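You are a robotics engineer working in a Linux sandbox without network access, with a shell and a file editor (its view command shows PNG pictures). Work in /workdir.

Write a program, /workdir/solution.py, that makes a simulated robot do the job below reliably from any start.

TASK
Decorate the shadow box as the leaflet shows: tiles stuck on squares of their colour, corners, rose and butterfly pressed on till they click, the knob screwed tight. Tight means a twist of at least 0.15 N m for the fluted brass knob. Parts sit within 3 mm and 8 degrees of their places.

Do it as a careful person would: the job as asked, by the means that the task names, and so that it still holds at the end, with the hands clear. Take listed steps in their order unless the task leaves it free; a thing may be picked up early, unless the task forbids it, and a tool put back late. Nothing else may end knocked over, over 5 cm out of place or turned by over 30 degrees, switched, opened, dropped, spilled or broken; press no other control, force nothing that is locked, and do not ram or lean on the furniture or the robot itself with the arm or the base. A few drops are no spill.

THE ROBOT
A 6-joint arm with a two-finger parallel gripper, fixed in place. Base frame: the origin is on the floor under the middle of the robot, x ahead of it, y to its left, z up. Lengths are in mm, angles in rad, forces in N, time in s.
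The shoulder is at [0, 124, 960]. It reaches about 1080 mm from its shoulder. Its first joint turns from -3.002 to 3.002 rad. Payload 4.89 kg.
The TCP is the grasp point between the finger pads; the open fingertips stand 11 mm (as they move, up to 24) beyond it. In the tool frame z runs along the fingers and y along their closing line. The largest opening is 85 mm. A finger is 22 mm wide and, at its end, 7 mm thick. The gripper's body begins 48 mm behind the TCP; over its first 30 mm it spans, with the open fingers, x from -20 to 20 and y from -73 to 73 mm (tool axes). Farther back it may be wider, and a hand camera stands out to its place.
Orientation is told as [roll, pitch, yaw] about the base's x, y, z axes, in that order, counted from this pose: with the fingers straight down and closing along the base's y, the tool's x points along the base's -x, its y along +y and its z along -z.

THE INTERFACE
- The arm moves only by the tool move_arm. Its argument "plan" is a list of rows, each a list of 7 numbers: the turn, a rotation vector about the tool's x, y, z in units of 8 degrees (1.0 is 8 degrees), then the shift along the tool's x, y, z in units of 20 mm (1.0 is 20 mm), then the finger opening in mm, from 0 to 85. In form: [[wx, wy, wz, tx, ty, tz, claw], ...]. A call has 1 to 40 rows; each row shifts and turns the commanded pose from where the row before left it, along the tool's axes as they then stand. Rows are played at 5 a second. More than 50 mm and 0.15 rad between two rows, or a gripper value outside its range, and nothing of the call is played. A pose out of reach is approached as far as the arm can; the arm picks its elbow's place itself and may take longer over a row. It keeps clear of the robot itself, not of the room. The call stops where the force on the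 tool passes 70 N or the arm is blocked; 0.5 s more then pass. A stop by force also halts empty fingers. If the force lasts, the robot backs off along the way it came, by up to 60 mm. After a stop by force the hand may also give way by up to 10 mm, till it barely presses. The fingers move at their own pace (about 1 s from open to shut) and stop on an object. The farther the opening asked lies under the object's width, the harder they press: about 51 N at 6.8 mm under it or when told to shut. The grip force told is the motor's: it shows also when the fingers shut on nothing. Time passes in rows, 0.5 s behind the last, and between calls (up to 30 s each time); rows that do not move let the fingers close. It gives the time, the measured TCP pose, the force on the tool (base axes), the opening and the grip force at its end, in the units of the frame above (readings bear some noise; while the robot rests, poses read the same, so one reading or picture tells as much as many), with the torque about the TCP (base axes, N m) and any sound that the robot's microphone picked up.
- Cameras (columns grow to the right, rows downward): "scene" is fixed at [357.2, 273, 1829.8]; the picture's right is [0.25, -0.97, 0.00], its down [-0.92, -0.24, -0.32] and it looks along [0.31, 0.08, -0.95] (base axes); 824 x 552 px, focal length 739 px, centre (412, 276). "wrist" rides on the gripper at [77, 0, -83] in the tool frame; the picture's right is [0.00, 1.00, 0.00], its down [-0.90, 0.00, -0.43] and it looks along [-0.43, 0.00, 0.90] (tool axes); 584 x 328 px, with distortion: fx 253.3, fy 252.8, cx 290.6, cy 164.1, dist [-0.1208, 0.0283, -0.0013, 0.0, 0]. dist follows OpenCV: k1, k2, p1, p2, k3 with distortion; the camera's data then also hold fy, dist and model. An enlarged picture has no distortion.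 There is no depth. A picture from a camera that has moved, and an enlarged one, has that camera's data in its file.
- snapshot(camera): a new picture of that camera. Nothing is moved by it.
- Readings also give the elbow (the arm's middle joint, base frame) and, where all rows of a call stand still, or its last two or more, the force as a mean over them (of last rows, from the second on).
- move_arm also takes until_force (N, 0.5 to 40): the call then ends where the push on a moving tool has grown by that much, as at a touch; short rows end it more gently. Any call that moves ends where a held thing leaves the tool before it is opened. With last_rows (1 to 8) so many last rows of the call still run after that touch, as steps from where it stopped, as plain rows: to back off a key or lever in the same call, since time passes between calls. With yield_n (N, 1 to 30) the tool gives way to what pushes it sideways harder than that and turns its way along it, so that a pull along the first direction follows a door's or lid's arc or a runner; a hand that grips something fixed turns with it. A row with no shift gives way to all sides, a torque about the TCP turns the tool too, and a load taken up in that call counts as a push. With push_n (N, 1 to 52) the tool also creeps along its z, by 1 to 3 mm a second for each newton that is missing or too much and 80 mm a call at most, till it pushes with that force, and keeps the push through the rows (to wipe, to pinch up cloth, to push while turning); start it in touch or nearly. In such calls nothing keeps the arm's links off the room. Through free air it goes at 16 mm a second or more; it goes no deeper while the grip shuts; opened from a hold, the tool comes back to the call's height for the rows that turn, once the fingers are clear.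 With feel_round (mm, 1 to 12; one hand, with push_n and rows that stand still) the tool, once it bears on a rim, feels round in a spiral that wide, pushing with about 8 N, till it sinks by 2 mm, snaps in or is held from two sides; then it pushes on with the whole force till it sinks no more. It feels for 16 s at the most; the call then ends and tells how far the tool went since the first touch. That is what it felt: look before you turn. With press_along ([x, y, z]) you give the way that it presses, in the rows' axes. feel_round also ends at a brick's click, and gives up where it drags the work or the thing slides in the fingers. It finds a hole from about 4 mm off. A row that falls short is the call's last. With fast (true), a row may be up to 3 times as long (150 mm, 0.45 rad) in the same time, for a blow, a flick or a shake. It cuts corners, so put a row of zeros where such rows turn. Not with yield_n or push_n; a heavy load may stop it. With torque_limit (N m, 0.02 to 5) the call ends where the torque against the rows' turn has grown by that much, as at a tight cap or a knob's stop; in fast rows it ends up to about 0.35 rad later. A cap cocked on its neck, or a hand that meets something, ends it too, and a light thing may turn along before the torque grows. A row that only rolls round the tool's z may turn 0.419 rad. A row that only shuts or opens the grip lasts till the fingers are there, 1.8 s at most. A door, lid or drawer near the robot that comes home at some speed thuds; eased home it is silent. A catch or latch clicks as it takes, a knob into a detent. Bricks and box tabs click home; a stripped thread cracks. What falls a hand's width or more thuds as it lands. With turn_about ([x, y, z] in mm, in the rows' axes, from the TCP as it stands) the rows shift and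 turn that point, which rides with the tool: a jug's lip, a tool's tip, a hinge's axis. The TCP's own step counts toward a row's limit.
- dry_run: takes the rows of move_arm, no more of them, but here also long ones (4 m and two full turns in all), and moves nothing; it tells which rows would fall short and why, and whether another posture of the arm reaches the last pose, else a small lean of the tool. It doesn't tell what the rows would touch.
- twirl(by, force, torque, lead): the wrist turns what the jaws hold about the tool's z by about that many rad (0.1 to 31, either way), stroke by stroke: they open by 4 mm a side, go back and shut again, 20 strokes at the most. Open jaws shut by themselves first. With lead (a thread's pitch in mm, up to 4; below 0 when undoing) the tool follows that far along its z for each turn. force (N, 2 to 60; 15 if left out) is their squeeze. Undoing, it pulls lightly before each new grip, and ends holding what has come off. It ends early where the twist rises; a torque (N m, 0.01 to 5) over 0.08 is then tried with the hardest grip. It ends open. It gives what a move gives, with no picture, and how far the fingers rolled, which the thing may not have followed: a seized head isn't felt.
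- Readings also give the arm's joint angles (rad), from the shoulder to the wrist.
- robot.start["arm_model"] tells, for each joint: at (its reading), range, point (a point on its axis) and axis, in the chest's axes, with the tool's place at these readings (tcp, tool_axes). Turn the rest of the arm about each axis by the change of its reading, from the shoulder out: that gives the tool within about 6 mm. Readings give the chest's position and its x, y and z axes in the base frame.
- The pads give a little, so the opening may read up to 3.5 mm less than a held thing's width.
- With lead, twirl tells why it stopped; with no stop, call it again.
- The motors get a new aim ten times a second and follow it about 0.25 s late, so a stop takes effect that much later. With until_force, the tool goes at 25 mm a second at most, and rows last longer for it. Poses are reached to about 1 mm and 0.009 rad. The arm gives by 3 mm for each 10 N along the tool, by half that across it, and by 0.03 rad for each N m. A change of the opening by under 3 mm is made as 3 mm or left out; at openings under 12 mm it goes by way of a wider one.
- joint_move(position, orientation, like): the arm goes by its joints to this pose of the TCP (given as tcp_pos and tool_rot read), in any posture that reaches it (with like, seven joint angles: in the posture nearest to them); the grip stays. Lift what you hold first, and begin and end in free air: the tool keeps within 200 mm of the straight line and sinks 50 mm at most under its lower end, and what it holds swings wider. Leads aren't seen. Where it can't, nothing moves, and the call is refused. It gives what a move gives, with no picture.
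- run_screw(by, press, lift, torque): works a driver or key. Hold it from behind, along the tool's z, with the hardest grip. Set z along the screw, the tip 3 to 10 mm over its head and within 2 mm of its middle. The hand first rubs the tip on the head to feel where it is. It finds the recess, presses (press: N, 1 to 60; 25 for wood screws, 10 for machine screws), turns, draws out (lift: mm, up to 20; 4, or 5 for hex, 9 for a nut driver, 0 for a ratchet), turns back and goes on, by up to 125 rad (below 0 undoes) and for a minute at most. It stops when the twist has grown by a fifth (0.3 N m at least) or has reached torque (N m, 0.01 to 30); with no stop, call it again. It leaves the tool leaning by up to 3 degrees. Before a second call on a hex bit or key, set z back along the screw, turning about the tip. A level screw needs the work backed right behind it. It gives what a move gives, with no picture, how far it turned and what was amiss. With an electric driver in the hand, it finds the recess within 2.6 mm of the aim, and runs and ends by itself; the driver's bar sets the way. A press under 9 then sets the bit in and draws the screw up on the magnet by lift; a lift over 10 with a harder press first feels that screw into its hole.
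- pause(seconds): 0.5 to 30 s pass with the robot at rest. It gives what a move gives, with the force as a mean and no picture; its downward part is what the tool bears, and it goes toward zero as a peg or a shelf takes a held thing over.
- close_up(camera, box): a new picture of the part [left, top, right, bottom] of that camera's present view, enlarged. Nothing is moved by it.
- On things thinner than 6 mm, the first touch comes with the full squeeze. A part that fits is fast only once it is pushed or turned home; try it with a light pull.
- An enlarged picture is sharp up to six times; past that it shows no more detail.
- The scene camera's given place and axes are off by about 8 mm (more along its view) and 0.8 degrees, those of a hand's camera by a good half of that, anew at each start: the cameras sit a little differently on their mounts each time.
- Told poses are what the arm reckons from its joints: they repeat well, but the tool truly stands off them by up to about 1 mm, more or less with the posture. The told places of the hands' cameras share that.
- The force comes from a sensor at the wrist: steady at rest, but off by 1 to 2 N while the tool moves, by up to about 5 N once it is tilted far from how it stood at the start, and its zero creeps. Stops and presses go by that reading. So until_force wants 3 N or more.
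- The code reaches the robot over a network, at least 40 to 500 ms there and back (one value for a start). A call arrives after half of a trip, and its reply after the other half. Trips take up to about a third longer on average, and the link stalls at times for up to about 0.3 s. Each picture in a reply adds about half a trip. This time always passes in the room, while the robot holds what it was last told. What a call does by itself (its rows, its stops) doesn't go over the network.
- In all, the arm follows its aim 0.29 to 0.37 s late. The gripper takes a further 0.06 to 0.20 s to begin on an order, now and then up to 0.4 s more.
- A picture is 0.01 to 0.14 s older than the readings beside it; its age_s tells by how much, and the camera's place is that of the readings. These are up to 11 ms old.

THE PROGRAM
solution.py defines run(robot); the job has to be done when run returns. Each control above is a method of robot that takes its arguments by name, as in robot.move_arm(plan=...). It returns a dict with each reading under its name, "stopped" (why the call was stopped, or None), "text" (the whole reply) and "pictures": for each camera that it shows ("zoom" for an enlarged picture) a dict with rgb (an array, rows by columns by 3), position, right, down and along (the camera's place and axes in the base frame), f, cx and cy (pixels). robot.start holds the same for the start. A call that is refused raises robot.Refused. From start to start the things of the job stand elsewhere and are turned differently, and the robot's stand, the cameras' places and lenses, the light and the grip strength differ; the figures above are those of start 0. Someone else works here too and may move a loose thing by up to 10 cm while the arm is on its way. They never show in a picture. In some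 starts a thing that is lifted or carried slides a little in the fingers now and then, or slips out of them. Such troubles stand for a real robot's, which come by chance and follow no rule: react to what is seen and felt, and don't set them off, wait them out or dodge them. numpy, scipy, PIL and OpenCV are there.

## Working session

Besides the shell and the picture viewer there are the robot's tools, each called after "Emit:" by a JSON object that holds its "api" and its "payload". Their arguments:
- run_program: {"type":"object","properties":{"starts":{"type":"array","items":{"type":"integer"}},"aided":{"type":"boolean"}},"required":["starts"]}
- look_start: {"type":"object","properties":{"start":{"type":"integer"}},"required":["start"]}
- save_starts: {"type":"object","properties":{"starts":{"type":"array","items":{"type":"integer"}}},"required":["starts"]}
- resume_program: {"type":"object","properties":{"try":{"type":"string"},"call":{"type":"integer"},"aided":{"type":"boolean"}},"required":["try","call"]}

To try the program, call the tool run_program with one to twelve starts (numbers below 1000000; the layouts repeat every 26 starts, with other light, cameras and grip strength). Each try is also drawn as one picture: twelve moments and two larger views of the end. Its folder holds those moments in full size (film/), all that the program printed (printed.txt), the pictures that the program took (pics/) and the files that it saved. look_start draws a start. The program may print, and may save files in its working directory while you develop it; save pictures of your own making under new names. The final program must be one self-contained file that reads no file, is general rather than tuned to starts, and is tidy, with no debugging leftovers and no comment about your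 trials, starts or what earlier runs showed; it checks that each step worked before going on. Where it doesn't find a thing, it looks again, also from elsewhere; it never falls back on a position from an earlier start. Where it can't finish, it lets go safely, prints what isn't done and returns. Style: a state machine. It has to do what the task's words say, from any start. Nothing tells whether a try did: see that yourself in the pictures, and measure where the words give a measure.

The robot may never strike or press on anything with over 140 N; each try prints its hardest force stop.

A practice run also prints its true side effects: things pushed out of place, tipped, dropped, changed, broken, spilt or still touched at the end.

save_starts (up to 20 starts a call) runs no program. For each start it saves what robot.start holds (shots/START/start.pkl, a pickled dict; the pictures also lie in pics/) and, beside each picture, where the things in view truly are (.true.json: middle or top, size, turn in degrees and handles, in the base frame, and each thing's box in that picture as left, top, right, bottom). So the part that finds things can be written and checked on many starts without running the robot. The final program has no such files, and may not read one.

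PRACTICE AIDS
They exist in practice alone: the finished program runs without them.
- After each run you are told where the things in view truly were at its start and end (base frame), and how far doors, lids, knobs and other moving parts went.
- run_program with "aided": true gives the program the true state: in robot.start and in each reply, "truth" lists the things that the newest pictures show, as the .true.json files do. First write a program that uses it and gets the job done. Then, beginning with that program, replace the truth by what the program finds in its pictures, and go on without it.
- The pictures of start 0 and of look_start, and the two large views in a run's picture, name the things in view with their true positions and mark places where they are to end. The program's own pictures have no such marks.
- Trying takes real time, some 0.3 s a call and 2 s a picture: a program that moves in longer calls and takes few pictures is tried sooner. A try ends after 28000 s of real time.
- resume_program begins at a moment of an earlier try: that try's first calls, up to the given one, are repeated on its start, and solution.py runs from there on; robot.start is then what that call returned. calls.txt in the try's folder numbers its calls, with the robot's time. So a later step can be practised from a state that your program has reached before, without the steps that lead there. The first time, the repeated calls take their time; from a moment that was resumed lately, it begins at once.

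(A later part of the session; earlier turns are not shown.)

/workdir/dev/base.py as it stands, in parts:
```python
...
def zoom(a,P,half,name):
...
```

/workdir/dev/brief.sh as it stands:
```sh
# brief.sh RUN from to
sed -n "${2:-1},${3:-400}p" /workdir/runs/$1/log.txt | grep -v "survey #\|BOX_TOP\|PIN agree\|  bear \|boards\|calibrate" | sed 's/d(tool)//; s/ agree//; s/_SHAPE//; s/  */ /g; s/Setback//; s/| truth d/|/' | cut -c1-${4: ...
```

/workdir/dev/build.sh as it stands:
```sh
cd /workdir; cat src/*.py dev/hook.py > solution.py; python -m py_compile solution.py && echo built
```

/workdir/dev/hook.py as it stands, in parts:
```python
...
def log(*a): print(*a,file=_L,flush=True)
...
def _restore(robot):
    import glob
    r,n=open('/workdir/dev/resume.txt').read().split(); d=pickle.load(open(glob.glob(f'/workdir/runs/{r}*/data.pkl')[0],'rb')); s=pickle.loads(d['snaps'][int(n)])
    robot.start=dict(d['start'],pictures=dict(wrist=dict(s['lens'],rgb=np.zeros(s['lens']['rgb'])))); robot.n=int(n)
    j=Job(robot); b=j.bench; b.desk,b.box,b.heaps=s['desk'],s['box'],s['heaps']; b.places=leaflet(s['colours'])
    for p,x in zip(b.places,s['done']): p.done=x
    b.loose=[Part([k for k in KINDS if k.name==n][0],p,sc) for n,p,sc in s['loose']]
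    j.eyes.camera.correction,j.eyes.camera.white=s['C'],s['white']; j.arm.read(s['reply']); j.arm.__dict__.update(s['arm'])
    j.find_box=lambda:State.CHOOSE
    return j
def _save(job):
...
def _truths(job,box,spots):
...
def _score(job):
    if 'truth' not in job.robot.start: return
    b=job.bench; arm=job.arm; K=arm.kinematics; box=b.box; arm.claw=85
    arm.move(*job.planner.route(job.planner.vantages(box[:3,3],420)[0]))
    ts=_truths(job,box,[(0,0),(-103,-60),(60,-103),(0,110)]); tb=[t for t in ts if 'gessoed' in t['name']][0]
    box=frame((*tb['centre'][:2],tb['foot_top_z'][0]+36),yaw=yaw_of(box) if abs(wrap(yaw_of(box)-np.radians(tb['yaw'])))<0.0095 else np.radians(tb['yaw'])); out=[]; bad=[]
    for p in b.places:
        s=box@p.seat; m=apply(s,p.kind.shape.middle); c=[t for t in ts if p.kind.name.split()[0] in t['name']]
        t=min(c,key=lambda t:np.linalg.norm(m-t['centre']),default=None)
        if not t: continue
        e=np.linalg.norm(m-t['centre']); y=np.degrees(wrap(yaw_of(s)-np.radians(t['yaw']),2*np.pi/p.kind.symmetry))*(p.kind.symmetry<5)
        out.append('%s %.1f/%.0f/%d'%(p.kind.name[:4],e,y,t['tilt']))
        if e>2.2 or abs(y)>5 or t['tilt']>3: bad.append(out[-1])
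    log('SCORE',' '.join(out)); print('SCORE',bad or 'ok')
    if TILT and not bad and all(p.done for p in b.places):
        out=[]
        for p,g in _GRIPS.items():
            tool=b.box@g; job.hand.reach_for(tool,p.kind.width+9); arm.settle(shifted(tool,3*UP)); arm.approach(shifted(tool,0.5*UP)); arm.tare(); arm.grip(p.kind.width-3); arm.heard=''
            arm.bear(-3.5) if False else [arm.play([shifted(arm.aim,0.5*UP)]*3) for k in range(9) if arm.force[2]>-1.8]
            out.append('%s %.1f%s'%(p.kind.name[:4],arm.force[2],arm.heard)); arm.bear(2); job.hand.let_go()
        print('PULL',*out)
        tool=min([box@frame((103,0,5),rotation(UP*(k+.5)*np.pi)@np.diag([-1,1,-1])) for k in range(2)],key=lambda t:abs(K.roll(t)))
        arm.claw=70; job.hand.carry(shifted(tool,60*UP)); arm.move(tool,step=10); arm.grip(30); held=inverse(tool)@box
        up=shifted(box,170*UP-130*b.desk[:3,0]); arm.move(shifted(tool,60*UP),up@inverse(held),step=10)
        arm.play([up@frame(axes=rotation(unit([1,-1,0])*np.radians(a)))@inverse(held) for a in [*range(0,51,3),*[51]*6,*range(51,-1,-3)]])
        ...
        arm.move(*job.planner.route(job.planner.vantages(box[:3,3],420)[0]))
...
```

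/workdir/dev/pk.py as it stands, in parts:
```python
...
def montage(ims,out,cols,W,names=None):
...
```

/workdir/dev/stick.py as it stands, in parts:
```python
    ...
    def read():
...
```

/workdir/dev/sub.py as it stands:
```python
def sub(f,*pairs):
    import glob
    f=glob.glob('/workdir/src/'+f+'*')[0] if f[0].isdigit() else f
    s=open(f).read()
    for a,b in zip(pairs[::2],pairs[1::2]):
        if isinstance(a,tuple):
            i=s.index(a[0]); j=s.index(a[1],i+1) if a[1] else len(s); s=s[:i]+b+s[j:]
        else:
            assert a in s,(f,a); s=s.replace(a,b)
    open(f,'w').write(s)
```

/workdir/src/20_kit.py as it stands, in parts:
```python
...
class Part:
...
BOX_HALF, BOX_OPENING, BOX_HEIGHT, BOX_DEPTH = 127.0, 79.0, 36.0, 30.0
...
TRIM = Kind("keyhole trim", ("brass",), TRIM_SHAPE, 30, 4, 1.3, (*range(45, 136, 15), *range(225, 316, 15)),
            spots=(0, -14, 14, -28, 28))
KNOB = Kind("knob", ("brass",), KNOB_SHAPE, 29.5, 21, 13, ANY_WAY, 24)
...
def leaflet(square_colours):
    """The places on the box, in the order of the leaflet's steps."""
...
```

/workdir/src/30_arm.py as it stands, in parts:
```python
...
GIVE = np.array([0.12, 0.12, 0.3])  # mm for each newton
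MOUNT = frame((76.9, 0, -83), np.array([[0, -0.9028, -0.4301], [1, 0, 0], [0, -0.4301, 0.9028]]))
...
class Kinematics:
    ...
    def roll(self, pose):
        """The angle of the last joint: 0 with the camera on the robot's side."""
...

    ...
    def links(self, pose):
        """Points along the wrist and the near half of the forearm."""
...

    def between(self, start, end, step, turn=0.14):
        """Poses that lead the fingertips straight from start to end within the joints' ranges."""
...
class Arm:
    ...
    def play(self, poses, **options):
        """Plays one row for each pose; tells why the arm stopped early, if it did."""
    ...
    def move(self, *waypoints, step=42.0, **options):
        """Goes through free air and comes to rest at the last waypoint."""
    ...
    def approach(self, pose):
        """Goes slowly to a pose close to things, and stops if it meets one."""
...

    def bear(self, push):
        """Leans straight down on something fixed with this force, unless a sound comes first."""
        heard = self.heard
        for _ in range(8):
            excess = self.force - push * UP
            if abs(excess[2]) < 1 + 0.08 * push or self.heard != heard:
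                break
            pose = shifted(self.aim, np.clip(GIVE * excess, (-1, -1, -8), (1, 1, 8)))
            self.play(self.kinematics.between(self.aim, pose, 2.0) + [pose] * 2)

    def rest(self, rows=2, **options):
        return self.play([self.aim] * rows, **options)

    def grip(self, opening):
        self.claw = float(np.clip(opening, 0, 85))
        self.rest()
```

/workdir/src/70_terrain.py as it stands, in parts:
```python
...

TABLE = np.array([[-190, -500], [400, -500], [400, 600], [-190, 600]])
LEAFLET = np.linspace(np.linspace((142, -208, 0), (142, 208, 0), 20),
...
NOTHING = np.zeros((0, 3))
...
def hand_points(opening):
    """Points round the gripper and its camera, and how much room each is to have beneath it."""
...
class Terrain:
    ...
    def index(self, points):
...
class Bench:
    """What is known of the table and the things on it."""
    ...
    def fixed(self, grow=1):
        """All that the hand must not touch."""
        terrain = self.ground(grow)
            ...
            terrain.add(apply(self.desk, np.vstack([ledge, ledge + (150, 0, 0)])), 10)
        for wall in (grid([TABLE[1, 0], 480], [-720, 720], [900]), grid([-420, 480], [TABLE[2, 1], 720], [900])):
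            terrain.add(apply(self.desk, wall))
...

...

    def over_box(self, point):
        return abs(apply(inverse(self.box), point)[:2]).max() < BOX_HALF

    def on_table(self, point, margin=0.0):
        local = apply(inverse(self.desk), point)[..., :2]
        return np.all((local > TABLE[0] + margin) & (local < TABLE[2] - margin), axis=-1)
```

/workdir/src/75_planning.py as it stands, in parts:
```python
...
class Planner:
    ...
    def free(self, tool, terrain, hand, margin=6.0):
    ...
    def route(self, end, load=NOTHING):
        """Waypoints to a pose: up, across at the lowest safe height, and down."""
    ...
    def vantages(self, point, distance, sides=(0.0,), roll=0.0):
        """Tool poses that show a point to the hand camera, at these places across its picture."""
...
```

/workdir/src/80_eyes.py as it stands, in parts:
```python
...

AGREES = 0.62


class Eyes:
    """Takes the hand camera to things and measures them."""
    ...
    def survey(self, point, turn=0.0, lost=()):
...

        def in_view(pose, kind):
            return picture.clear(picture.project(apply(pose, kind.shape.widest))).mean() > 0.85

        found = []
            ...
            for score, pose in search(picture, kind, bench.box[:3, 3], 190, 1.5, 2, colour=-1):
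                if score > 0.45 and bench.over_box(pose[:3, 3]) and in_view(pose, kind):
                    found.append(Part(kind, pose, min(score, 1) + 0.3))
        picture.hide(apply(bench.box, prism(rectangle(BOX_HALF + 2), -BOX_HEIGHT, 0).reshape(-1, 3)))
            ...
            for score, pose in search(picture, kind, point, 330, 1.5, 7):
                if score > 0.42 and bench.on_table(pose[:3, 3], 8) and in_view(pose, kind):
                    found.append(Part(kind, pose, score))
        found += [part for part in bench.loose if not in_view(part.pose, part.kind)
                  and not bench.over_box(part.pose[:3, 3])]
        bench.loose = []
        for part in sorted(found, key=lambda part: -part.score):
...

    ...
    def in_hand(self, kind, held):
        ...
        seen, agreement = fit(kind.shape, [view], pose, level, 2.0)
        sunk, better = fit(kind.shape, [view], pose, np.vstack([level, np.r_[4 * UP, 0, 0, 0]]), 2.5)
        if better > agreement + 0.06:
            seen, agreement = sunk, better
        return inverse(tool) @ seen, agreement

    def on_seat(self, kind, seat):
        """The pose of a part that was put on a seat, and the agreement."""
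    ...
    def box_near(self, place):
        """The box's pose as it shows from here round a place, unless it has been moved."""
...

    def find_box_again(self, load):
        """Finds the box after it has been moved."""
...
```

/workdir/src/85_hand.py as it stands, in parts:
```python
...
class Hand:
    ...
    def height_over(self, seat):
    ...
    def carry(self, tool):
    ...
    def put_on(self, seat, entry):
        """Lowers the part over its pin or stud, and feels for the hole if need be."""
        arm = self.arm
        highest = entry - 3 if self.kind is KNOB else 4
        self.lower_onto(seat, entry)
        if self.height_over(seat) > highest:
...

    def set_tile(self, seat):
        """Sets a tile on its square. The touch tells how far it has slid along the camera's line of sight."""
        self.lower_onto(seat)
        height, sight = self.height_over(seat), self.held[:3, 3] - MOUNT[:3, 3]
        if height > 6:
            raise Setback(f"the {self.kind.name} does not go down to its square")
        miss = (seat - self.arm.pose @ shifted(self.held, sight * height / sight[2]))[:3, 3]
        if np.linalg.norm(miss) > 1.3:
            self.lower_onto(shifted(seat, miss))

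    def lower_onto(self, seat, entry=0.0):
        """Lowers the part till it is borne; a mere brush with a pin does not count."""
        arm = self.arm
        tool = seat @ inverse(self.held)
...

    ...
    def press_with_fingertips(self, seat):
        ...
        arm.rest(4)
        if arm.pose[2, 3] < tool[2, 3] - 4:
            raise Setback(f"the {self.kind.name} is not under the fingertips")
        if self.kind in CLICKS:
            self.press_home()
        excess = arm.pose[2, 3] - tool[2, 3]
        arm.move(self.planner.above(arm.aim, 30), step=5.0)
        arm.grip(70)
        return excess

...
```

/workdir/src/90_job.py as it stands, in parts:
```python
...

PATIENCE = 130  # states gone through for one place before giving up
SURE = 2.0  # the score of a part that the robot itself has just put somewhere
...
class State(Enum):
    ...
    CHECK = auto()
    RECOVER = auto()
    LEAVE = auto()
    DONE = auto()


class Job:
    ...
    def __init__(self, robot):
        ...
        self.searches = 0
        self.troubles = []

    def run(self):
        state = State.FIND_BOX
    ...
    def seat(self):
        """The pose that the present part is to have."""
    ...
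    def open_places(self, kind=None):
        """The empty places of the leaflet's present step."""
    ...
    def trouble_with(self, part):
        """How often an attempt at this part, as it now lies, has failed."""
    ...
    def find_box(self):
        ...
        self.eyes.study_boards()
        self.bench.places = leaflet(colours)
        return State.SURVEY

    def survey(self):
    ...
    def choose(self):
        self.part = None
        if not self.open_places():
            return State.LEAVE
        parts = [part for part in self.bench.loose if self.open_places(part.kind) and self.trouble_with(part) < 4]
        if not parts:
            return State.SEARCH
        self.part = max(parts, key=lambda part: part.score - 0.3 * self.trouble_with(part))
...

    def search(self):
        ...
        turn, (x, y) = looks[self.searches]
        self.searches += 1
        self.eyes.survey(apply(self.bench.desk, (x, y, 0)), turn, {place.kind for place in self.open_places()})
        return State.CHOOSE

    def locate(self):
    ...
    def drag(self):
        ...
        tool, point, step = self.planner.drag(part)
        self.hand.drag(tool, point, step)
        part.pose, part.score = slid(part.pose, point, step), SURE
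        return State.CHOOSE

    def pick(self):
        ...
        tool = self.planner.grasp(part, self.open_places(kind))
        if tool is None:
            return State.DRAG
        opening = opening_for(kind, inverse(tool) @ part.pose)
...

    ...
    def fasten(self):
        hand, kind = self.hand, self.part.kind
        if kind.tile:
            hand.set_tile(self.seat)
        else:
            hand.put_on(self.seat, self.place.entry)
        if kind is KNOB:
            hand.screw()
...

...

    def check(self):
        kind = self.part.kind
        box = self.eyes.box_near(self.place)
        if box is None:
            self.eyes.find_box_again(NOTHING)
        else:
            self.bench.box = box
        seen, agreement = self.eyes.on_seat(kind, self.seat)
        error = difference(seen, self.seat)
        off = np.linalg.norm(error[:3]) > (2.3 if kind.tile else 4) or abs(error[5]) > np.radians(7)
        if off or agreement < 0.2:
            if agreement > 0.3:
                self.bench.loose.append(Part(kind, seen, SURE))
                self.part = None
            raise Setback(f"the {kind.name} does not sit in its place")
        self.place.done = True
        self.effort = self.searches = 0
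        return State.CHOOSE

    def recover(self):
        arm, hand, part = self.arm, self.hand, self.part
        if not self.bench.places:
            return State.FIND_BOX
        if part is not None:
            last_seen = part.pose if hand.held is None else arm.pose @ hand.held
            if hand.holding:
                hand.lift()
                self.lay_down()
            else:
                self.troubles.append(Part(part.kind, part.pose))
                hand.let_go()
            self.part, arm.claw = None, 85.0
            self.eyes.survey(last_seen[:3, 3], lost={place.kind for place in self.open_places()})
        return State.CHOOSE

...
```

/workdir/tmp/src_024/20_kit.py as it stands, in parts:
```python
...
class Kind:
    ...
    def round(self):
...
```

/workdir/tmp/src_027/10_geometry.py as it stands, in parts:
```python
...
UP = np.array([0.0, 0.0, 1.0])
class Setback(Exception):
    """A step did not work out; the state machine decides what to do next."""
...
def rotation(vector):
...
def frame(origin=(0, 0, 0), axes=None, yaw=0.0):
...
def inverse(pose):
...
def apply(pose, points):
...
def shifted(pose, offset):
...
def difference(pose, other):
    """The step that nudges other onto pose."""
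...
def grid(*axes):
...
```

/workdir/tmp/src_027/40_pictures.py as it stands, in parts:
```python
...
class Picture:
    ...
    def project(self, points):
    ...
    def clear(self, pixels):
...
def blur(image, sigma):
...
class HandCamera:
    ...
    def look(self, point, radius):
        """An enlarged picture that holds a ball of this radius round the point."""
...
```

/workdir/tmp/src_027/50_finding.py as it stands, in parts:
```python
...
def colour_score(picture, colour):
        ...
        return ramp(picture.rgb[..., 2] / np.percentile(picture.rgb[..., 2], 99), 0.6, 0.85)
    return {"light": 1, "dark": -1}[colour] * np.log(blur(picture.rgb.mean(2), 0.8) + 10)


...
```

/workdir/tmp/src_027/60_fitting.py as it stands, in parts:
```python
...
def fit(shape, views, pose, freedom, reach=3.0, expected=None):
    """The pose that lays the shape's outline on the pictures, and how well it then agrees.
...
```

```bash
cd /workdir; cp -r src tmp/src_035; cat > tmp/e.py <<'E'
exec(open('/workdir/dev/sub.py').read())
sub('70','TABLE = np.array([[-190, -500], [400, -500], [400, 600], [-190, 600]])',
 'TABLE = np.array([[-190, -500], [335, 580]])  # in the frame of the boards; walls may stand just past the far corner',
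 'for wall in (grid([TABLE[1, 0], 480], [-720, 720], [900]), grid([-420, 480], [TABLE[2, 1], 720], [900])):',
 'for wall in (grid([TABLE[1, 0], 480], [-720, 720], [900]), grid([-420, 480], [TABLE[1, 1], 720], [900])):',
 '(local < TABLE[2] - margin)','(local < TABLE[1] - margin)',
 '''    def over_box(self, point):
        return abs(apply(inverse(self.box), point)[:2]).max() < BOX_HALF
''','''    def over_box(self, point, margin=0.0):
        return abs(apply(inverse(self.box), point)[:2]).max() < BOX_HALF + margin
''')
sub('30',('    def bear(self','    def rest('),'''    def bear(self, push):
        """Leans straight down on something fixed with this force, unless a sound comes first."""
        heard, lowest = self.heard, self.pose[2, 3] - 6.5
        for _ in range(9):
            excess = self.force - push * UP
            if self.pose[2, 3] < lowest - 4 * (self.heard != heard):
                raise Setback("nothing bears the hand")
            if abs(excess[2]) < 1 + 0.08 * push or self.heard != heard:
                break
            pose = shifted(self.aim, np.clip(GIVE * excess, (-1, -1, -5), (1, 1, 8)))
            self.play(self.kinematics.between(self.aim, pose, 2.0) + [pose] * 2)

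    def ease_off(self):
        """Takes a light load off so slowly that the fingers do not rub."""
        self.play([shifted(self.aim, rise * UP) for rise in np.arange(0.25, 2.1, 0.25)])

''')
sub('80','''        sunk, better = fit(kind.shape, [view], pose, np.vstack([level, np.r_[4 * UP, 0, 0, 0]]), 2.5)
        if better > agreement + 0.06:
            seen, agreement = sunk, better
''','''        if kind.tile or kind is TRIM:
            sunk, better = fit(kind.shape, [view], pose, np.vstack([level, np.r_[4 * UP, 0, 0, 0]]), 2.5)
            if better > agreement + 0.06:
                seen, agreement = sunk, better
''',
'''                if score > 0.45 and bench.over_box(pose[:3, 3]) and in_view(pose, kind):
''','''                overhang = kind.shape.radius * (kind is TRIM)
                if score > LIKELY and bench.over_box(pose[:3, 3], overhang) and in_view(pose, kind):
''',
'if score > 0.42 and bench','if score > LIKELY and bench',
'''        found += [part for part in bench.loose if not in_view(part.pose, part.kind)
                  and not bench.over_box(part.pose[:3, 3])]
''','''        for part in bench.loose:
            if in_view(part.pose, part.kind) or bench.over_box(part.pose[:3, 3]):
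                part.score = min(part.score, 0.9) - FADING
        found += [part for part in bench.loose if part.score > LIKELY / 2]
''',
'AGREES = 0.62\n','''AGREES = 0.62
LIKELY = 0.42  # the least score of a sighting that is worth a closer look
FADING = 0.27  # what an earlier sighting's score loses with each new look at its spot
''')
sub('85','''        if arm.pose[2, 3] < tool[2, 3] - 4:
            raise Setback(f"the {self.kind.name} is not under the fingertips")
''','','''        excess = arm.pose[2, 3] - tool[2, 3]
''','''        excess = arm.pose[2, 3] - tool[2, 3]
        arm.ease_off()
''','highest = entry - 3 if self.kind is KNOB else 4\n','highest = entry - 3 if self.kind is KNOB else 4.5\n')
sub('90','PATIENCE = 130','PATIENCE = 180',
'    RECOVER = auto()\n','    REVIEW = auto()\n    RECOVER = auto()\n',
'        self.troubles = []\n','        self.troubles = []\n        self.unreviewed = []\n',
'''        if not self.open_places():
            return State.LEAVE
        parts = [part for part in self.bench.loose if self.open_places(part.kind) and self.trouble_with(part) < 4]
''','''        if not self.open_places():
            return State.REVIEW if self.unreviewed else State.LEAVE
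        parts = [part for part in self.bench.loose
                 if self.open_places(part.kind) and part.score > LIKELY and self.trouble_with(part) < 4]
''',
'''        self.searches += 1
''','''        self.searches += 1
        if self.searches % len(sides) == 0:
            self.troubles = []
''',
'''        self.hand.drag(tool, point, step)
''','''        self.hand.drag(tool, point, step)
        self.troubles.append(Part(part.kind, part.pose))
''',
'        if tool is None:\n','        if tool is None or self.trouble_with(part) == 2:\n',
'''        self.bench.places = leaflet(colours)
''','''        self.bench.places = leaflet(colours)
        self.unreviewed = [place for place in self.bench.places if place.kind.tile]
''',
('    def check(self):','    def recover('),'''    def check(self):
        self.verify(2.3 if self.part.kind.tile else 4)
        self.place.done = True
        self.effort = self.searches = 0
        return State.CHOOSE

    def review(self):
        """Tiles are only glued on, so each is looked at again after all the pressing and turning."""
        self.place = self.unreviewed.pop()
        self.way_round = self.place.seat
        self.eyes.overlook(self.seat[:3, 3])
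        self.part, self.place.done = Part(self.place.kind, self.seat), False
        self.verify(3.2)
        self.place.done = True
        return State.CHOOSE

    def verify(self, tolerance):
        """Makes sure that the present part shows in its place."""
        kind = self.part.kind
        box = self.eyes.box_near(self.place)
        if box is None:
            self.eyes.find_box_again(NOTHING)
        else:
            self.bench.box = box
        seen, agreement = self.eyes.on_seat(kind, self.seat)
        error = difference(seen, self.seat)
        if np.linalg.norm(error[:3]) > tolerance or abs(error[5]) > np.radians(7) or agreement < 0.2:
            if agreement > 0.3:
                self.bench.loose.append(Part(kind, seen, SURE))
                self.part = None
            raise Setback(f"the {kind.name} does not sit in its place")

''')
sub('80','    def find_box_again(','''    def overlook(self, point):
        """Takes the open hand to where the camera looks down on a point."""
        self.arm.claw = 85.0
        tool, = self.planner.vantages(point, 220)
        self.arm.move(*self.planner.route(tool))

    def find_box_again(''')
s=open('/workdir/dev/hook.py').read()
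i=s.index('    if TILT and not bad'); 
s=s[:i]+'''    if TILT and not bad and all(p.done for p in b.places): _tilt(job,box)
def _tilt(job,box):
    b=job.bench; arm=job.arm; K=arm.kinematics; fixed=Bench(b.desk,shifted(box,-99*UP)).fixed(); opts=[]
    for k in range(2):
      for dx in (0,40):
        tool=box@frame((103,0,8),rotation(UP*(k+.5)*np.pi)@np.diag([-1,1,-1])); hinge=box@frame((-127,0,-36)); path=[]
        for a in range(0,73,2):
            p=hinge@frame(axes=rotation((0,-np.radians(a),0)))@inverse(hinge)@tool
            if not job.planner.free(p,fixed,hand_points(48)) or np.linalg.norm((K.links(p)-K.base)[:,:2],axis=1)[:6].min()<190: break
            path.append(p)
        opts.append((len(path),-abs(K.roll(tool)),dx,path))
    n,_,_,path=max(opts,key=lambda o:o[:3])
    if n<28: return print('TILT no room',n)
    tool=path[0]; arm.claw=70; job.hand.carry(shifted(tool,60*UP)); arm.move(tool,step=10); arm.grip(30)
    st=arm.play(path+[path[-1]]*4); job.eyes.camera.look(apply(arm.pose,(0,0,40)),400); top=[t['tilt'] for t in SPY.truth if 'gessoed' in t['name']]
    if st: return print('TILT stopped',st[:60])
    arm.play(path[::-1]); arm.grip(70); arm.move(shifted(tool,60*UP)); arm.claw=85
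    arm.move(*job.planner.route(job.planner.vantages(box[:3,3],420)[0]))
    ts=_truths(job,box,[(-103,-60),(60,-103),(-103,60)]); tb=[t for t in ts if 'gessoed' in t['name']][0]; box=frame((*tb['centre'][:2],tb['foot_top_z'][0]+36),yaw=np.radians(tb['yaw']))
    print('TILT',top,[round(min(np.linalg.norm(apply(box@p.seat,(0,0,4.5))-t['centre']) for t in ts)) for p in b.places if p.kind.tile])
TILT=True
'''
open('/workdir/dev/hook.py','w').write(s)
E
python tmp/e.py && sh dev/build.sh; grep -n "survey #19\|survey #21" runs/035_start184/log.txt | cut -c1-250; grep -n "put_on\|TILE_SHAPE\|TILE_TOP\|DOT\|LOCATE\|SCORE" runs/035_start182/log.txt | sed 's/  */ /g' | cut -c1-150 | grep -B6 -A4 "put_on.* [2-5]\.[0-9]* *\] F" | head -50
```

```text
built
7:   survey #19 rose(-117,369)0.87 knob(-19,209)0.84 butt(45,332)0.83 corn(38,422)0.73 corn(-83,267)0.71 corn(-152,219)0.69 corn(-18,341)0.67
8:   survey #21 knob(-20,207)0.87 butt(43,331)0.87 rose(-117,369)0.87 keyh(168,314)0.86 corn(38,422)0.73 corn(-152,219)0.69 corn(-20,340)0.62 corn(363,276)0.44
233:LOCATE #537 corner
239:LOCATE #554 corner
250: put_on [ 0.12 -0.05 1.98] F [-0.84 -0.32 4.89]
257:LOCATE #589 corner
268: put_on [-0.42 -0.02 1.96] F [-2.37 -0.75 5.98]
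274:LOCATE #632 corner
285: put_on [0.25 0.21 2.15] F [-0.49 -0.77 4.91]
292:LOCATE #674 keyhole trim
298:LOCATE #691 keyhole trim
359:SCORE teal 0.7/-0/0 pink 2.3/-0/0 teal 2.3/-0/0 pink 0.6/1/0 teal 0.7/-0/0 pink 0.7/-0/0 teal 1.0/1/0 pink 1.3/-0/0 teal 1.0/1/0 pink 0.7/-0/0 cor
```

```bash
cd /workdir; awk '/^LOCATE/{if(n>1)print b; b="";n=0} /put_on/{n++} {b=b"\n"$0}' runs/035_start182/log.txt | sed 's/  */ /g; s/agree //; s/d(tool)//' | grep -v "BOX_TOP\|bear" | cut -c1-140; sed -n 292,312p runs/035_start182/log.txt | sed 's/  */ /g' | cut -c1-170
```

```text
LOCATE #140 teal tile
 locate[27] #144 teal tile 0.97 [790.7 65.2 738.3] yaw 20 tilt 0.0 | truth d [ 0.68 -0.83 -0.22] yaw 89.5 tilt 0
 grasp open 31.0 lean 0 tooltilt 0 roll -0.5 slack 194
 fit[28] #147 TILE_TOP 0.94  [ 0.38 0.44 -0. ] [-0. 0. 0.2] | truth d [ 0.18 -0.55 -0.22] yaw -0.7 tilt 0
 took w 22.0 [ 0.49 0. 25.67]
 AIM #153 
 fit[30] #156 DOT 1.00  [-0.13 0.22 -0. ] [ 0. -0. -0.] 
 fit[31] #157 TILE_SHAPE 1.00  [-0.11 0. -0. ] [-0. -0. -0.] | truth d [ 1.13 -1.04 0.47] yaw 89.5 tilt 0
 fit[32] #157 TILE_SHAPE 1.00  [-0.9 0.01 1.18] [0. 0. 0.] | truth d [ 1.91 -1.08 -0.71] yaw 89.5 tilt 0
 FASTEN #157 
 put_on [0.77 0.01 1.13] F [-0.71 -0.25 4.53]
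 put_on [-0.45 -0.02 1.13] F [-1.31 -0.93 6.52]
 PRESS #180 
 press_on 0.60
 fit[34] #192 TILE_SHAPE 0.90  [1.61 0.39 0.01] [-0. -0. 0.5] | truth d [ 1.88 -0.76 -0.49] yaw 90.1 tilt 0
 fit[35] #192 TILE_TOP 0.83  [1.37 0.4 0.01] [-0. -0. 0.2] | truth d [ 2.12 -0.76 -0.49] yaw 0.4 tilt 0

LOCATE #330 pink tile
 locate[65] #334 pink tile 0.99 [810.5 -17.4 738.5] yaw 21 tilt 0.0 | truth d [ 0.52 -1.38 -0.03] yaw 89.9 tilt 0
 grasp open 31.0 lean 0 tooltilt 0 roll -0.6 slack 177
 fit[66] #337 TILE_TOP 1.00  [ 0.48 0.07 -0. ] [ 0. -0. 0.6] | truth d [ 0.05 -1.49 -0.03] yaw -0.7 tilt 0
 took w 22.0 [-0.32 0. 25.77]
 AIM #343 
 fit[68] #346 DOT 0.89  [-0.19 0.12 -0. ] [ 0. 0. -0.] 
 fit[69] #347 TILE_SHAPE 1.00  [-0.25 0. 0. ] [-0. 0. -0.] | truth d [ 1.41 -0.88 0.38] yaw 89.3 tilt 0
 fit[70] #347 TILE_SHAPE 1.00  [-1.06 -0. 1.2 ] [-0. 0. -0.] | truth d [ 2.22 -0.91 -0.81] yaw 89.3 tilt 0
 FASTEN #347 
 put_on [ 0.65 -0.21 0.91] F [ 0.09 -2.17 6.34]
 put_on [ 0.07 -0.42 0.81] F [-0.5 -0.53 4.75]
 PRESS #368 
 press_on 0.79
 fit[72] #380 TILE_SHAPE 0.58  [ 0.76 -0.84 0. ] [-0. -0. -0.2] | truth d [ 2.35 -1.76 -1.49] yaw 89.8 tilt 0
 fit[73] #380 TILE_TOP 0.75  [ 0.82 -0.02 -0. ] [-0. -0. -0.5] | truth d [ 2.31 -0.94 -1.49] yaw 0.1 tilt 0
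LOCATE #674 keyhole trim
 locate[130] #678 keyhole trim agree 0.95 [796.9 629.3 736.9] yaw -90 tilt 0.0 | truth d [ 1.92 -0.65 -2.14] yaw -0.1 tilt 0
 grasp open 44.1 lean 10 tooltilt 10 roll -0.8 slack 9
 fit[131] #681 TRIM_SHAPE agree 0.99 d(tool) [-0.19 0.31 0.03] [0. 0. 0.2] | truth d [ 1.67 -0.39 -2.14] yaw -0.3 tilt 0
 took w 30.1 [-23.65 0. 31.02]
 LAY_DOWN #686 
LOCATE #691 keyhole trim
 locate[132] #695 keyhole trim agree 1.00 [640.5 639. 737.5] yaw 44 tilt 0.0 | truth d [ 1.51 -0.96 -1.54] yaw 179.4 tilt 0
 grasp open 39.0 lean 0 tooltilt 0 roll -0.1 slack 63
 fit[133] #698 TRIM_SHAPE agree 0.99 d(tool) [-0.09 -0.13 0. ] [ 0. -0. -0.] | truth d [ 1.67 -0.99 -1.54] yaw -0.6 tilt 0
 took w 30.1 [-0.16 0. 24.71]
 AIM #703 
 #704 move_arm {} z837.0 F [-0.3, 0.2, -0.5] M [-0.04, -0.03, 0.02] w 19.6 stopped in row 8: the held thing left the tool; the commanded pose is now the measured one
 !! aim Setback('the arm did not get there (stopped in row 8: the held thing left the tool; the commanded pose is now the measured one)') w 19.6
 RECOVER #704 
 survey #708 butt(39,316)0.88 rose(43,254)0.79 knob(-36,455)0.65 knob(15,171)0.57 corn(364,324)0.51
 SEARCH #708 
 survey #710 butt(39,316)0.88 rose(45,252)0.86 knob(-36,455)0.65 knob(16,181)0.56 knob(4,145)0.49
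 SEARCH #710 
 survey #712 butt(40,317)0.85 rose(44,252)0.76 knob(-36,455)0.65 knob(101,446)0.56 knob(11,182)0.49 knob(7,146)0.44
 SEARCH #712 
```

```bash
cd /workdir; cat > tmp/e.py <<'E'
exec(open('/workdir/dev/sub.py').read())
sub('85',('    def set_tile(','    def lower_onto('),'''    def set_tile(self, seat):
        """Sets a tile on its square, or lifts it again if the touch tells that it has slid along the line of sight."""
        self.lower_onto(seat)
        height, sight = self.height_over(seat), self.held[:3, 3] - MOUNT[:3, 3]
        if height > 6:
            raise Setback(f"the {self.kind.name} does not go down to its square")
        self.held = shifted(self.held, sight * height / sight[2])
        in_place = np.linalg.norm((seat - self.arm.pose @ self.held)[:3, 3]) < 1.9
        if not in_place:
            self.arm.approach(shifted(self.arm.aim, 20 * UP))
        return in_place

''')
sub('90','''        if kind.tile:
            hand.set_tile(self.seat)
        else:
            hand.put_on(self.seat, self.place.entry)
''','''        if not kind.tile:
            hand.put_on(self.seat, self.place.entry)
        elif not hand.set_tile(self.seat):
            return State.AIM
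''')
sub('dev/hook.py',"    j.find_box=lambda:State.CHOOSE\n","    j.find_box=lambda:State.CHOOSE; j.unreviewed=b.places[:10]\n",
"r,n=open('/workdir/dev/resume.txt').read().split();","r,n=[l.split() for l in open('/workdir/dev/resume.txt') if abs(float([c.split()[1] for c in open(f'/workdir/runs/{l.split()[0]}/calls.txt') if c.split()[0]==l.split()[1]][0])-robot.start['clock'])<3][0];")
E
python tmp/e.py && sh dev/build.sh; grep -n "LOCATE\|LAY_DOWN" runs/035_start184/log.txt | sed -n 11,22p; printf "035_start182 708\n" > dev/resume.txt
```

```text
built
182:  LAY_DOWN #419 
183:LOCATE #424 teal tile
201:LOCATE #463 corner
218:LOCATE #500 corner
223:  LAY_DOWN #512 
224:LOCATE #517 corner
229:LOCATE #525 corner
247:LOCATE #570 corner
252:LOCATE #578 corner
257:LOCATE #586 corner
264:LOCATE #599 corner
269:LOCATE #607 corner
```

Emit:
{"api": "resume_program", "payload": {"try": "035_start182", "call": 708, "aided": true}}

```text
start 182: the program ran to its end; ended at 1352 s after 56 calls; force stops 0; side effects: none; picture: runs/037_start182/film.png
truly, at the start (base frame, mm): gessoed shadow box middle [673.0, 339.0, 758.0], turned -92.0 degrees; teal pearl tile middle [536.0, 57.0, 734.0], turned -75.0 degrees; pink pearl tile middle [779.0, 154.0, 743.0], turned 111.0 degrees; teal pearl tile middle [611.0, 66.0, 743.0], turned 127.0 degrees; pink pearl tile middle [810.0, -17.0, 743.0], turned -69.0 degrees; teal pearl tile middle [790.0, 66.0, 743.0], turned -69.0 degrees; pink pearl tile middle [614.0, 10.0, 743.0], turned 95.0 degrees; teal pearl tile middle [679.0, 167.0, 743.0], turned 75.0 degrees; pink pearl tile middle [788.0, 110.0, 743.0], turned 36.0 degrees; teal pearl tile middle [674.0, 81.0, 743.0], turned 56.0 degrees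; pink pearl tile middle [768.0, -45.0, 738.0], turned 151.0 degrees; filigree corner middle [616.0, 559.0, 744.0], turned -60.0 degrees; filigree corner middle [606.0, 664.0, 744.0], turned 151.0 degrees; filigree corner middle [741.0, 772.0, 736.0], turned -137.0 degrees; filigree corner middle [559.0, 753.0, 737.0], turned 26.0 degrees; brass keyhole trim middle [795.0, 630.0, 742.0], turned -90.0 degrees
truly, at the end (base frame, mm): gessoed shadow box middle [673.0, 339.0, 758.0], turned -92.0 degrees; teal pearl tile middle [568.0, 313.0, 770.0], turned -3.0 degrees; pink pearl tile middle [570.0, 342.0, 771.0], turned 88.0 degrees; teal pearl tile middle [737.0, 440.0, 770.0], turned 88.0 degrees; pink pearl tile middle [645.0, 443.0, 770.0], turned -92.0 degrees; teal pearl tile middle [675.0, 442.0, 770.0], turned -92.0 degrees; pink pearl tile middle [568.0, 283.0, 770.0], turned 88.0 degrees; teal pearl tile middle [571.0, 374.0, 771.0], turned 177.0 degrees; pink pearl tile middle [572.0, 403.0, 771.0], turned 88.0 degrees; teal pearl tile middle [617.0, 444.0, 770.0], turned 88.0 degrees; pink pearl tile middle [707.0, 441.0, 770.0], turned 87.0 degrees; filigree corner middle [575.0, 445.0, 772.0], turned -91.0 degrees; filigree corner middle [771.0, 233.0, 772.0], turned 88.0 degrees; filigree corner middle [778.0, 437.0, 772.0], turned 175.0 degrees; filigree corner middle [567.0, 241.0, 772.0], turned -3.0 degrees; brass keyhole trim middle [689.0, 490.0, 764.0], turned -115.0 degrees
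No keyhole trim is to be found.
Not done: keyhole trim, knob, rose, butterfly.
SCORE ['pink 2.3/-0/0', 'teal 2.3/-0/0', 'keyh 177.9/23/22']
```

```bash
cd /workdir; head -12 runs/037_start182/log.txt | cut -c1-200; ls runs/037_start182/pics | head -5; python - <<'E'
exec(open('/workdir/dev/lib.py').read())
fs=sorted(glob.glob('runs/037_start182/pics/*zoom.png'),key=lambda f:int(f.split('/')[-1].split('_')[0]))
montage([cv2.resize(cv2.imread(f)[...,::-1],(500,281)) for f in [fs[i] for i in (0,1,5,8,9,13)]],'tmp/a.png',3,0,list('abcdef'))
E
```

```text
  SEARCH #708 
   survey #710 butt(39,316)0.87 rose(45,252)0.87 knob(-36,455)0.65 knob(16,181)0.55 knob(4,145)0.48 corn(364,324)0.24
  SEARCH #710 
   survey #712 butt(40,317)0.85 rose(44,252)0.77 knob(-37,455)0.66 knob(101,447)0.56 knob(11,182)0.47 corn(364,324)0.24
  SEARCH #712 
   survey #714 butt(38,316)0.89 rose(44,252)0.77 knob(-37,455)0.66 knob(101,447)0.56 knob(11,182)0.47
  SEARCH #714 
   survey #716 butt(38,316)0.89 rose(44,252)0.77 knob(-37,455)0.66 knob(101,447)0.56 knob(11,182)0.47
  SEARCH #716 
   survey #718 butt(38,316)0.89 rose(44,252)0.77 knob(-34,459)0.69 knob(101,447)0.56 knob(11,182)0.47
  SEARCH #718 
   survey #720 butt(38,316)0.89 rose(45,254)0.72 knob(-34,459)0.69 knob(101,447)0.56 knob(13,170)0.53 knob(-0,134)0.45
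768_zoom.json
768_zoom.png
770_zoom.json
770_zoom.png
772_zoom.json
```

View /workdir/tmp/a.png

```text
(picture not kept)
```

```bash
cd /workdir; cat > tmp/e.py <<'E'
exec(open('/workdir/dev/sub.py').read())
sub('50','''    return {"light": 1, "dark": -1}[colour] * np.log(blur(picture.rgb.mean(2), 0.8) + 10)
''','''    light = np.log(blur(picture.rgb.mean(2), 0.8) + 10)
    return light if colour == "light" else np.percentile(light, 90) - light
''')
sub('80','''        def in_view(pose, kind):
            return picture.clear(picture.project(apply(pose, kind.shape.widest))).mean() > 0.85
''','''        def in_view(pose, kind, share=0.85):
            return picture.clear(picture.project(apply(pose, kind.shape.widest))).mean() > share
''','overhang) and in_view(pose, kind):','overhang) and in_view(pose, kind, 0.45):')
E
python tmp/e.py && sh dev/build.sh
```

```text
built
```

Emit:
{"api": "resume_program", "payload": {"try": "035_start182", "call": 708, "aided": true}}

```text
start 182: the program ran to its end; ended at 1680 s after 231 calls; force stops 0; side effects: none; picture: runs/038_start182/film.png
truly, at the start (base frame, mm): gessoed shadow box middle [673.0, 339.0, 758.0], turned -92.0 degrees; teal pearl tile middle [536.0, 57.0, 734.0], turned -75.0 degrees; pink pearl tile middle [779.0, 154.0, 743.0], turned 111.0 degrees; teal pearl tile middle [611.0, 66.0, 743.0], turned 127.0 degrees; pink pearl tile middle [810.0, -17.0, 743.0], turned -69.0 degrees; teal pearl tile middle [790.0, 66.0, 743.0], turned -69.0 degrees; pink pearl tile middle [614.0, 10.0, 743.0], turned 95.0 degrees; teal pearl tile middle [679.0, 167.0, 743.0], turned 75.0 degrees; pink pearl tile middle [788.0, 110.0, 743.0], turned 36.0 degrees; teal pearl tile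 middle [674.0, 81.0, 743.0], turned 56.0 degrees; pink pearl tile middle [768.0, -45.0, 738.0], turned 151.0 degrees; filigree corner middle [616.0, 559.0, 744.0], turned -60.0 degrees; filigree corner middle [606.0, 664.0, 744.0], turned 151.0 degrees; filigree corner middle [741.0, 772.0, 736.0], turned -137.0 degrees; filigree corner middle [559.0, 753.0, 737.0], turned 26.0 degrees; brass keyhole trim middle [795.0, 630.0, 742.0], turned -90.0 degrees
truly, at the end (base frame, mm): gessoed shadow box middle [672.0, 340.0, 758.0], turned -92.0 degrees; teal pearl tile middle [567.0, 314.0, 770.0], turned -3.0 degrees; pink pearl tile middle [569.0, 344.0, 771.0], turned 88.0 degrees; teal pearl tile middle [737.0, 441.0, 770.0], turned 88.0 degrees; pink pearl tile middle [645.0, 444.0, 770.0], turned -92.0 degrees; teal pearl tile middle [675.0, 443.0, 770.0], turned -93.0 degrees; pink pearl tile middle [567.0, 284.0, 770.0], turned 88.0 degrees; teal pearl tile middle [570.0, 375.0, 771.0], turned 177.0 degrees; pink pearl tile middle [572.0, 404.0, 771.0], turned 88.0 degrees; teal pearl tile middle [616.0, 445.0, 770.0], turned 88.0 degrees; pink pearl tile middle [706.0, 442.0, 771.0], turned 87.0 degrees; filigree corner middle [574.0, 446.0, 772.0], turned -91.0 degrees; filigree corner middle [770.0, 234.0, 772.0], turned 88.0 degrees; filigree corner middle [778.0, 438.0, 772.0], turned 174.0 degrees; filigree corner middle [566.0, 242.0, 772.0], turned -3.0 degrees; brass keyhole trim middle [775.0, 336.0, 770.0], turned -92.0 degrees
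The box is decorated.
SCORE ok
TILT stopped stopped in row 7: the held thing left the tool; the commande
```

```bash
cd /workdir; sh dev/brief.sh 038_start182 1 200 130 | grep -v "REVIEW" | (head -24; echo ...; tail -26)
```

```text
 SEARCH #708 
LOCATE #710 keyhole trim
 locate[0] #714 keyhole trim 0.69 [691. 488.1 759.5] yaw 65 tilt 21.3 | [ 2.28 -0.86 -1.69] yaw 179.8 tilt 22
 grasp open 39.0 lean 0 tooltilt 21 roll -0.5 slack 40
 fit[1] #717 TRIM 0.98 [0.34 0.58 0. ] [-0. -0. 0.1] | [ 1.62 -0.91 -1.59] yaw -0.3 tilt 22
 took w 30.1 [ 0.29 0. 24.91]
 LAY_DOWN #722 
LOCATE #727 keyhole trim
 locate[2] #731 keyhole trim 1.00 [630.8 604.8 737.5] yaw -150 tilt 0.0 | [ 1.79 -1.22 -1.45] yaw -0.4 tilt 0
 grasp open 39.0 lean 0 tooltilt 0 roll 0.1 slack 95
 fit[3] #734 TRIM 0.98 [-0.32 0.48 -0. ] [-0. -0. -0.] | [ 1.83 -0.65 -1.45] yaw -0.4 tilt 0
 took w 30.1 [ 0.31 0. 24.79]
 AIM #739 
 fit[6] #743 TRIM 0.97 [0.05 0.05 0. ] [-0. -0. 0.5] | [ 1.3 -0.48 -1.36] yaw -0.0 tilt 0
 fit[7] #743 TRIM 0.97 [-0.02 0.04 0.2 ] [-0. -0. 0.5] | [ 1.3 -0.42 -1.56] yaw -0.0 tilt 0
 FASTEN #743 
 put_on [ 0.72 -0.03 0.51] F [-0.57 -0.33 5.59]
 fit[9] #757 TRIM 0.99 [-0.5 -0.34 -0. ] [ 0. 0. -0.3] | [ 0.81 -0.72 -1.99] yaw -0.1 tilt 0
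LOCATE #757 knob
 locate[10] #761 knob 0.85 [659. 824.7 743.1] yaw 5 tilt 87.5 
 grasp open 38.5 lean 30 tooltilt 58 roll 2.5 slack 29
 fit[11] #764 KNOB 0.96 [-0. -0.45 0. ] [-0. -0. -0.] 
 took w 29.0 [ 1.25 0. 41.06]
 LAY_DOWN #769 
...
.49] yaw -179.7 tilt 0
 fit[49] #914 TILE_TOP 0.97 [-0.69 0.04 0. ] [0. 0. 0.3] | [ 1.06 -0.73 -0.49] yaw -0.5 tilt 0
 fit[51] #917 TILE 1.00 [-0.81 1.17 -0.01] [0. 0. 0.1] | [ 2.04 -0.78 -1.49] yaw 179.6 tilt 0
 fit[52] #917 TILE_TOP 0.97 [-0.75 0.56 -0. ] [0. 0. 0.3] | [ 2.23 -1.36 -1.49] yaw -0.6 tilt 0
 fit[54] #920 TILE 0.98 [-0.05 0.71 0. ] [-0. -0. 0.2] | [ 2.31 -0.17 -0.49] yaw -0.4 tilt 0
 fit[55] #920 TILE_TOP 0.81 [1.15 0.51 0. ] [ 0. 0. -0.5] | [ 1.32 -0.86 -0.49] yaw 0.3 tilt 0
 fit[57] #923 TILE 0.76 [-0.13 0.79 0. ] [-0. -0. 0.1] | [ 2.29 -0.2 -0.49] yaw -0.4 tilt 0
 fit[58] #923 TILE_TOP 0.97 [0.81 0.33 0. ] [ 0. 0. -0.2] | [ 1.66 -1.03 -0.49] yaw -0.0 tilt 0
 fit[60] #926 TILE 0.77 [ 0.24 -1.15 0. ] [0. 0. 0.] | [ 1.93 -2.01 -0.49] yaw 179.7 tilt 0
 fit[61] #926 TILE_TOP 0.91 [-0.51 -0.14 0. ] [-0. -0. -0.] | [ 2.13 -0.77 -0.49] yaw -0.2 tilt 0
 LEAVE #926 
real 806.0879125595093 {'move_arm': 450.2127306461334, 'close_up': 31.08423399925232, 'twirl': 300.090017080307} cpu 24.233296266
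SCORE teal 0.6/-0/0 pink 1.1/-0/0 teal 1.1/-0/0 pink 1.3/-0/0 teal 1.2/-0/0 pink 0.8/-0/0 teal 1.4/1/0 pink 1.5/-0/0 teal 0.5/1/0 
 #938 move_arm {} z813.3 F [0.0, 0.2, 0.1] M [-0.04, -0.01, 0.02] w 30.1 stopped in row 7: the held thing left the tool; the comma
```

```bash
cd /workdir; cat > tmp/e.py <<'E'
exec(open('/workdir/dev/sub.py').read())
sub('dev/hook.py','frame((103,0,8),','frame((103,0,-3),','def _tilt(job,box):','def _tilt(job,box,tries=3):',
"    if st: return print('TILT stopped',st[:60])\n","""    if st:
        print('TILT stopped',st[:60]); arm.grip(70); arm.move(shifted(arm.aim,60*UP)); job.eyes.find_box_again(NOTHING)
        return tries>1 and _tilt(job,b.box,tries-1)
""")
E
python tmp/e.py && sh dev/build.sh; printf "035_start184 570\n" >> dev/resume.txt
```

```text
built
```

Emit:
{"api": "resume_program", "payload": {"try": "035_start184", "call": 570, "aided": true}}

```text
start 184: the program ran to its end; ended at 1283 s after 124 calls; force stops 0; side effects: none; picture: runs/039_start184/film.png
truly, at the start (base frame, mm): gessoed shadow box middle [563.0, 370.0, 758.0], turned -87.0 degrees; teal pearl tile middle [638.0, 115.0, 743.0], turned -120.0 degrees; pink pearl tile middle [679.0, 162.0, 743.0], turned 87.0 degrees; teal pearl tile middle [750.0, 77.0, 734.0], turned -108.0 degrees; pink pearl tile middle [699.0, 101.0, 743.0], turned -107.0 degrees; teal pearl tile middle [466.0, -11.0, 743.0], turned -14.0 degrees; pink pearl tile middle [691.0, -4.0, 743.0], turned -69.0 degrees; teal pearl tile middle [557.0, 183.0, 739.0], turned 154.0 degrees; pink pearl tile middle [444.0, 150.0, 740.0], turned 0.0 degrees; teal pearl tile middle [599.0, -28.0, 743.0], turned -134.0 degrees; pink pearl tile middle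 [701.0, 59.0, 743.0], turned 164.0 degrees; filigree corner middle [630.0, 782.0, 736.0], turned 45.0 degrees; filigree corner middle [562.0, 696.0, 744.0], turned 96.0 degrees; filigree corner middle [428.0, 562.0, 740.0], turned 173.0 degrees; filigree corner middle [500.0, 609.0, 744.0], turned -168.0 degrees; brass keyhole trim middle [757.0, 664.0, 739.0], turned 144.0 degrees
truly, at the end (base frame, mm): gessoed shadow box middle [562.0, 370.0, 758.0], turned -87.0 degrees; teal pearl tile middle [461.0, 336.0, 771.0], turned -88.0 degrees; pink pearl tile middle [526.0, 472.0, 771.0], turned 92.0 degrees; teal pearl tile middle [458.0, 396.0, 770.0], turned 2.0 degrees; pink pearl tile middle [588.0, 475.0, 771.0], turned -177.0 degrees; teal pearl tile middle [618.0, 477.0, 770.0], turned 3.0 degrees; pink pearl tile middle [459.0, 366.0, 770.0], turned 3.0 degrees; teal pearl tile middle [498.0, 471.0, 770.0], turned 93.0 degrees; pink pearl tile middle [462.0, 306.0, 770.0], turned 93.0 degrees; teal pearl tile middle [557.0, 474.0, 770.0], turned -87.0 degrees; pink pearl tile middle [458.0, 426.0, 770.0], turned -177.0 degrees; filigree corner middle [465.0, 264.0, 772.0], turned 2.0 degrees; filigree corner middle [669.0, 273.0, 772.0], turned 93.0 degrees; filigree corner middle [656.0, 452.0, 773.0], turned -175.0 degrees; filigree corner middle [660.0, 477.0, 772.0], turned -177.0 degrees; brass keyhole trim middle [757.0, 664.0, 739.0], turned 144.0 degrees
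LOCATE: no corner lies where one seemed to
LOCATE: no corner lies where one seemed to
LOCATE: no corner lies where one seemed to
No corner is to be found.
Not done: corner, keyhole trim, knob, rose, butterfly.
SCORE ['corn 201.1/88/9', 'keyh 305.1/129/6']
```

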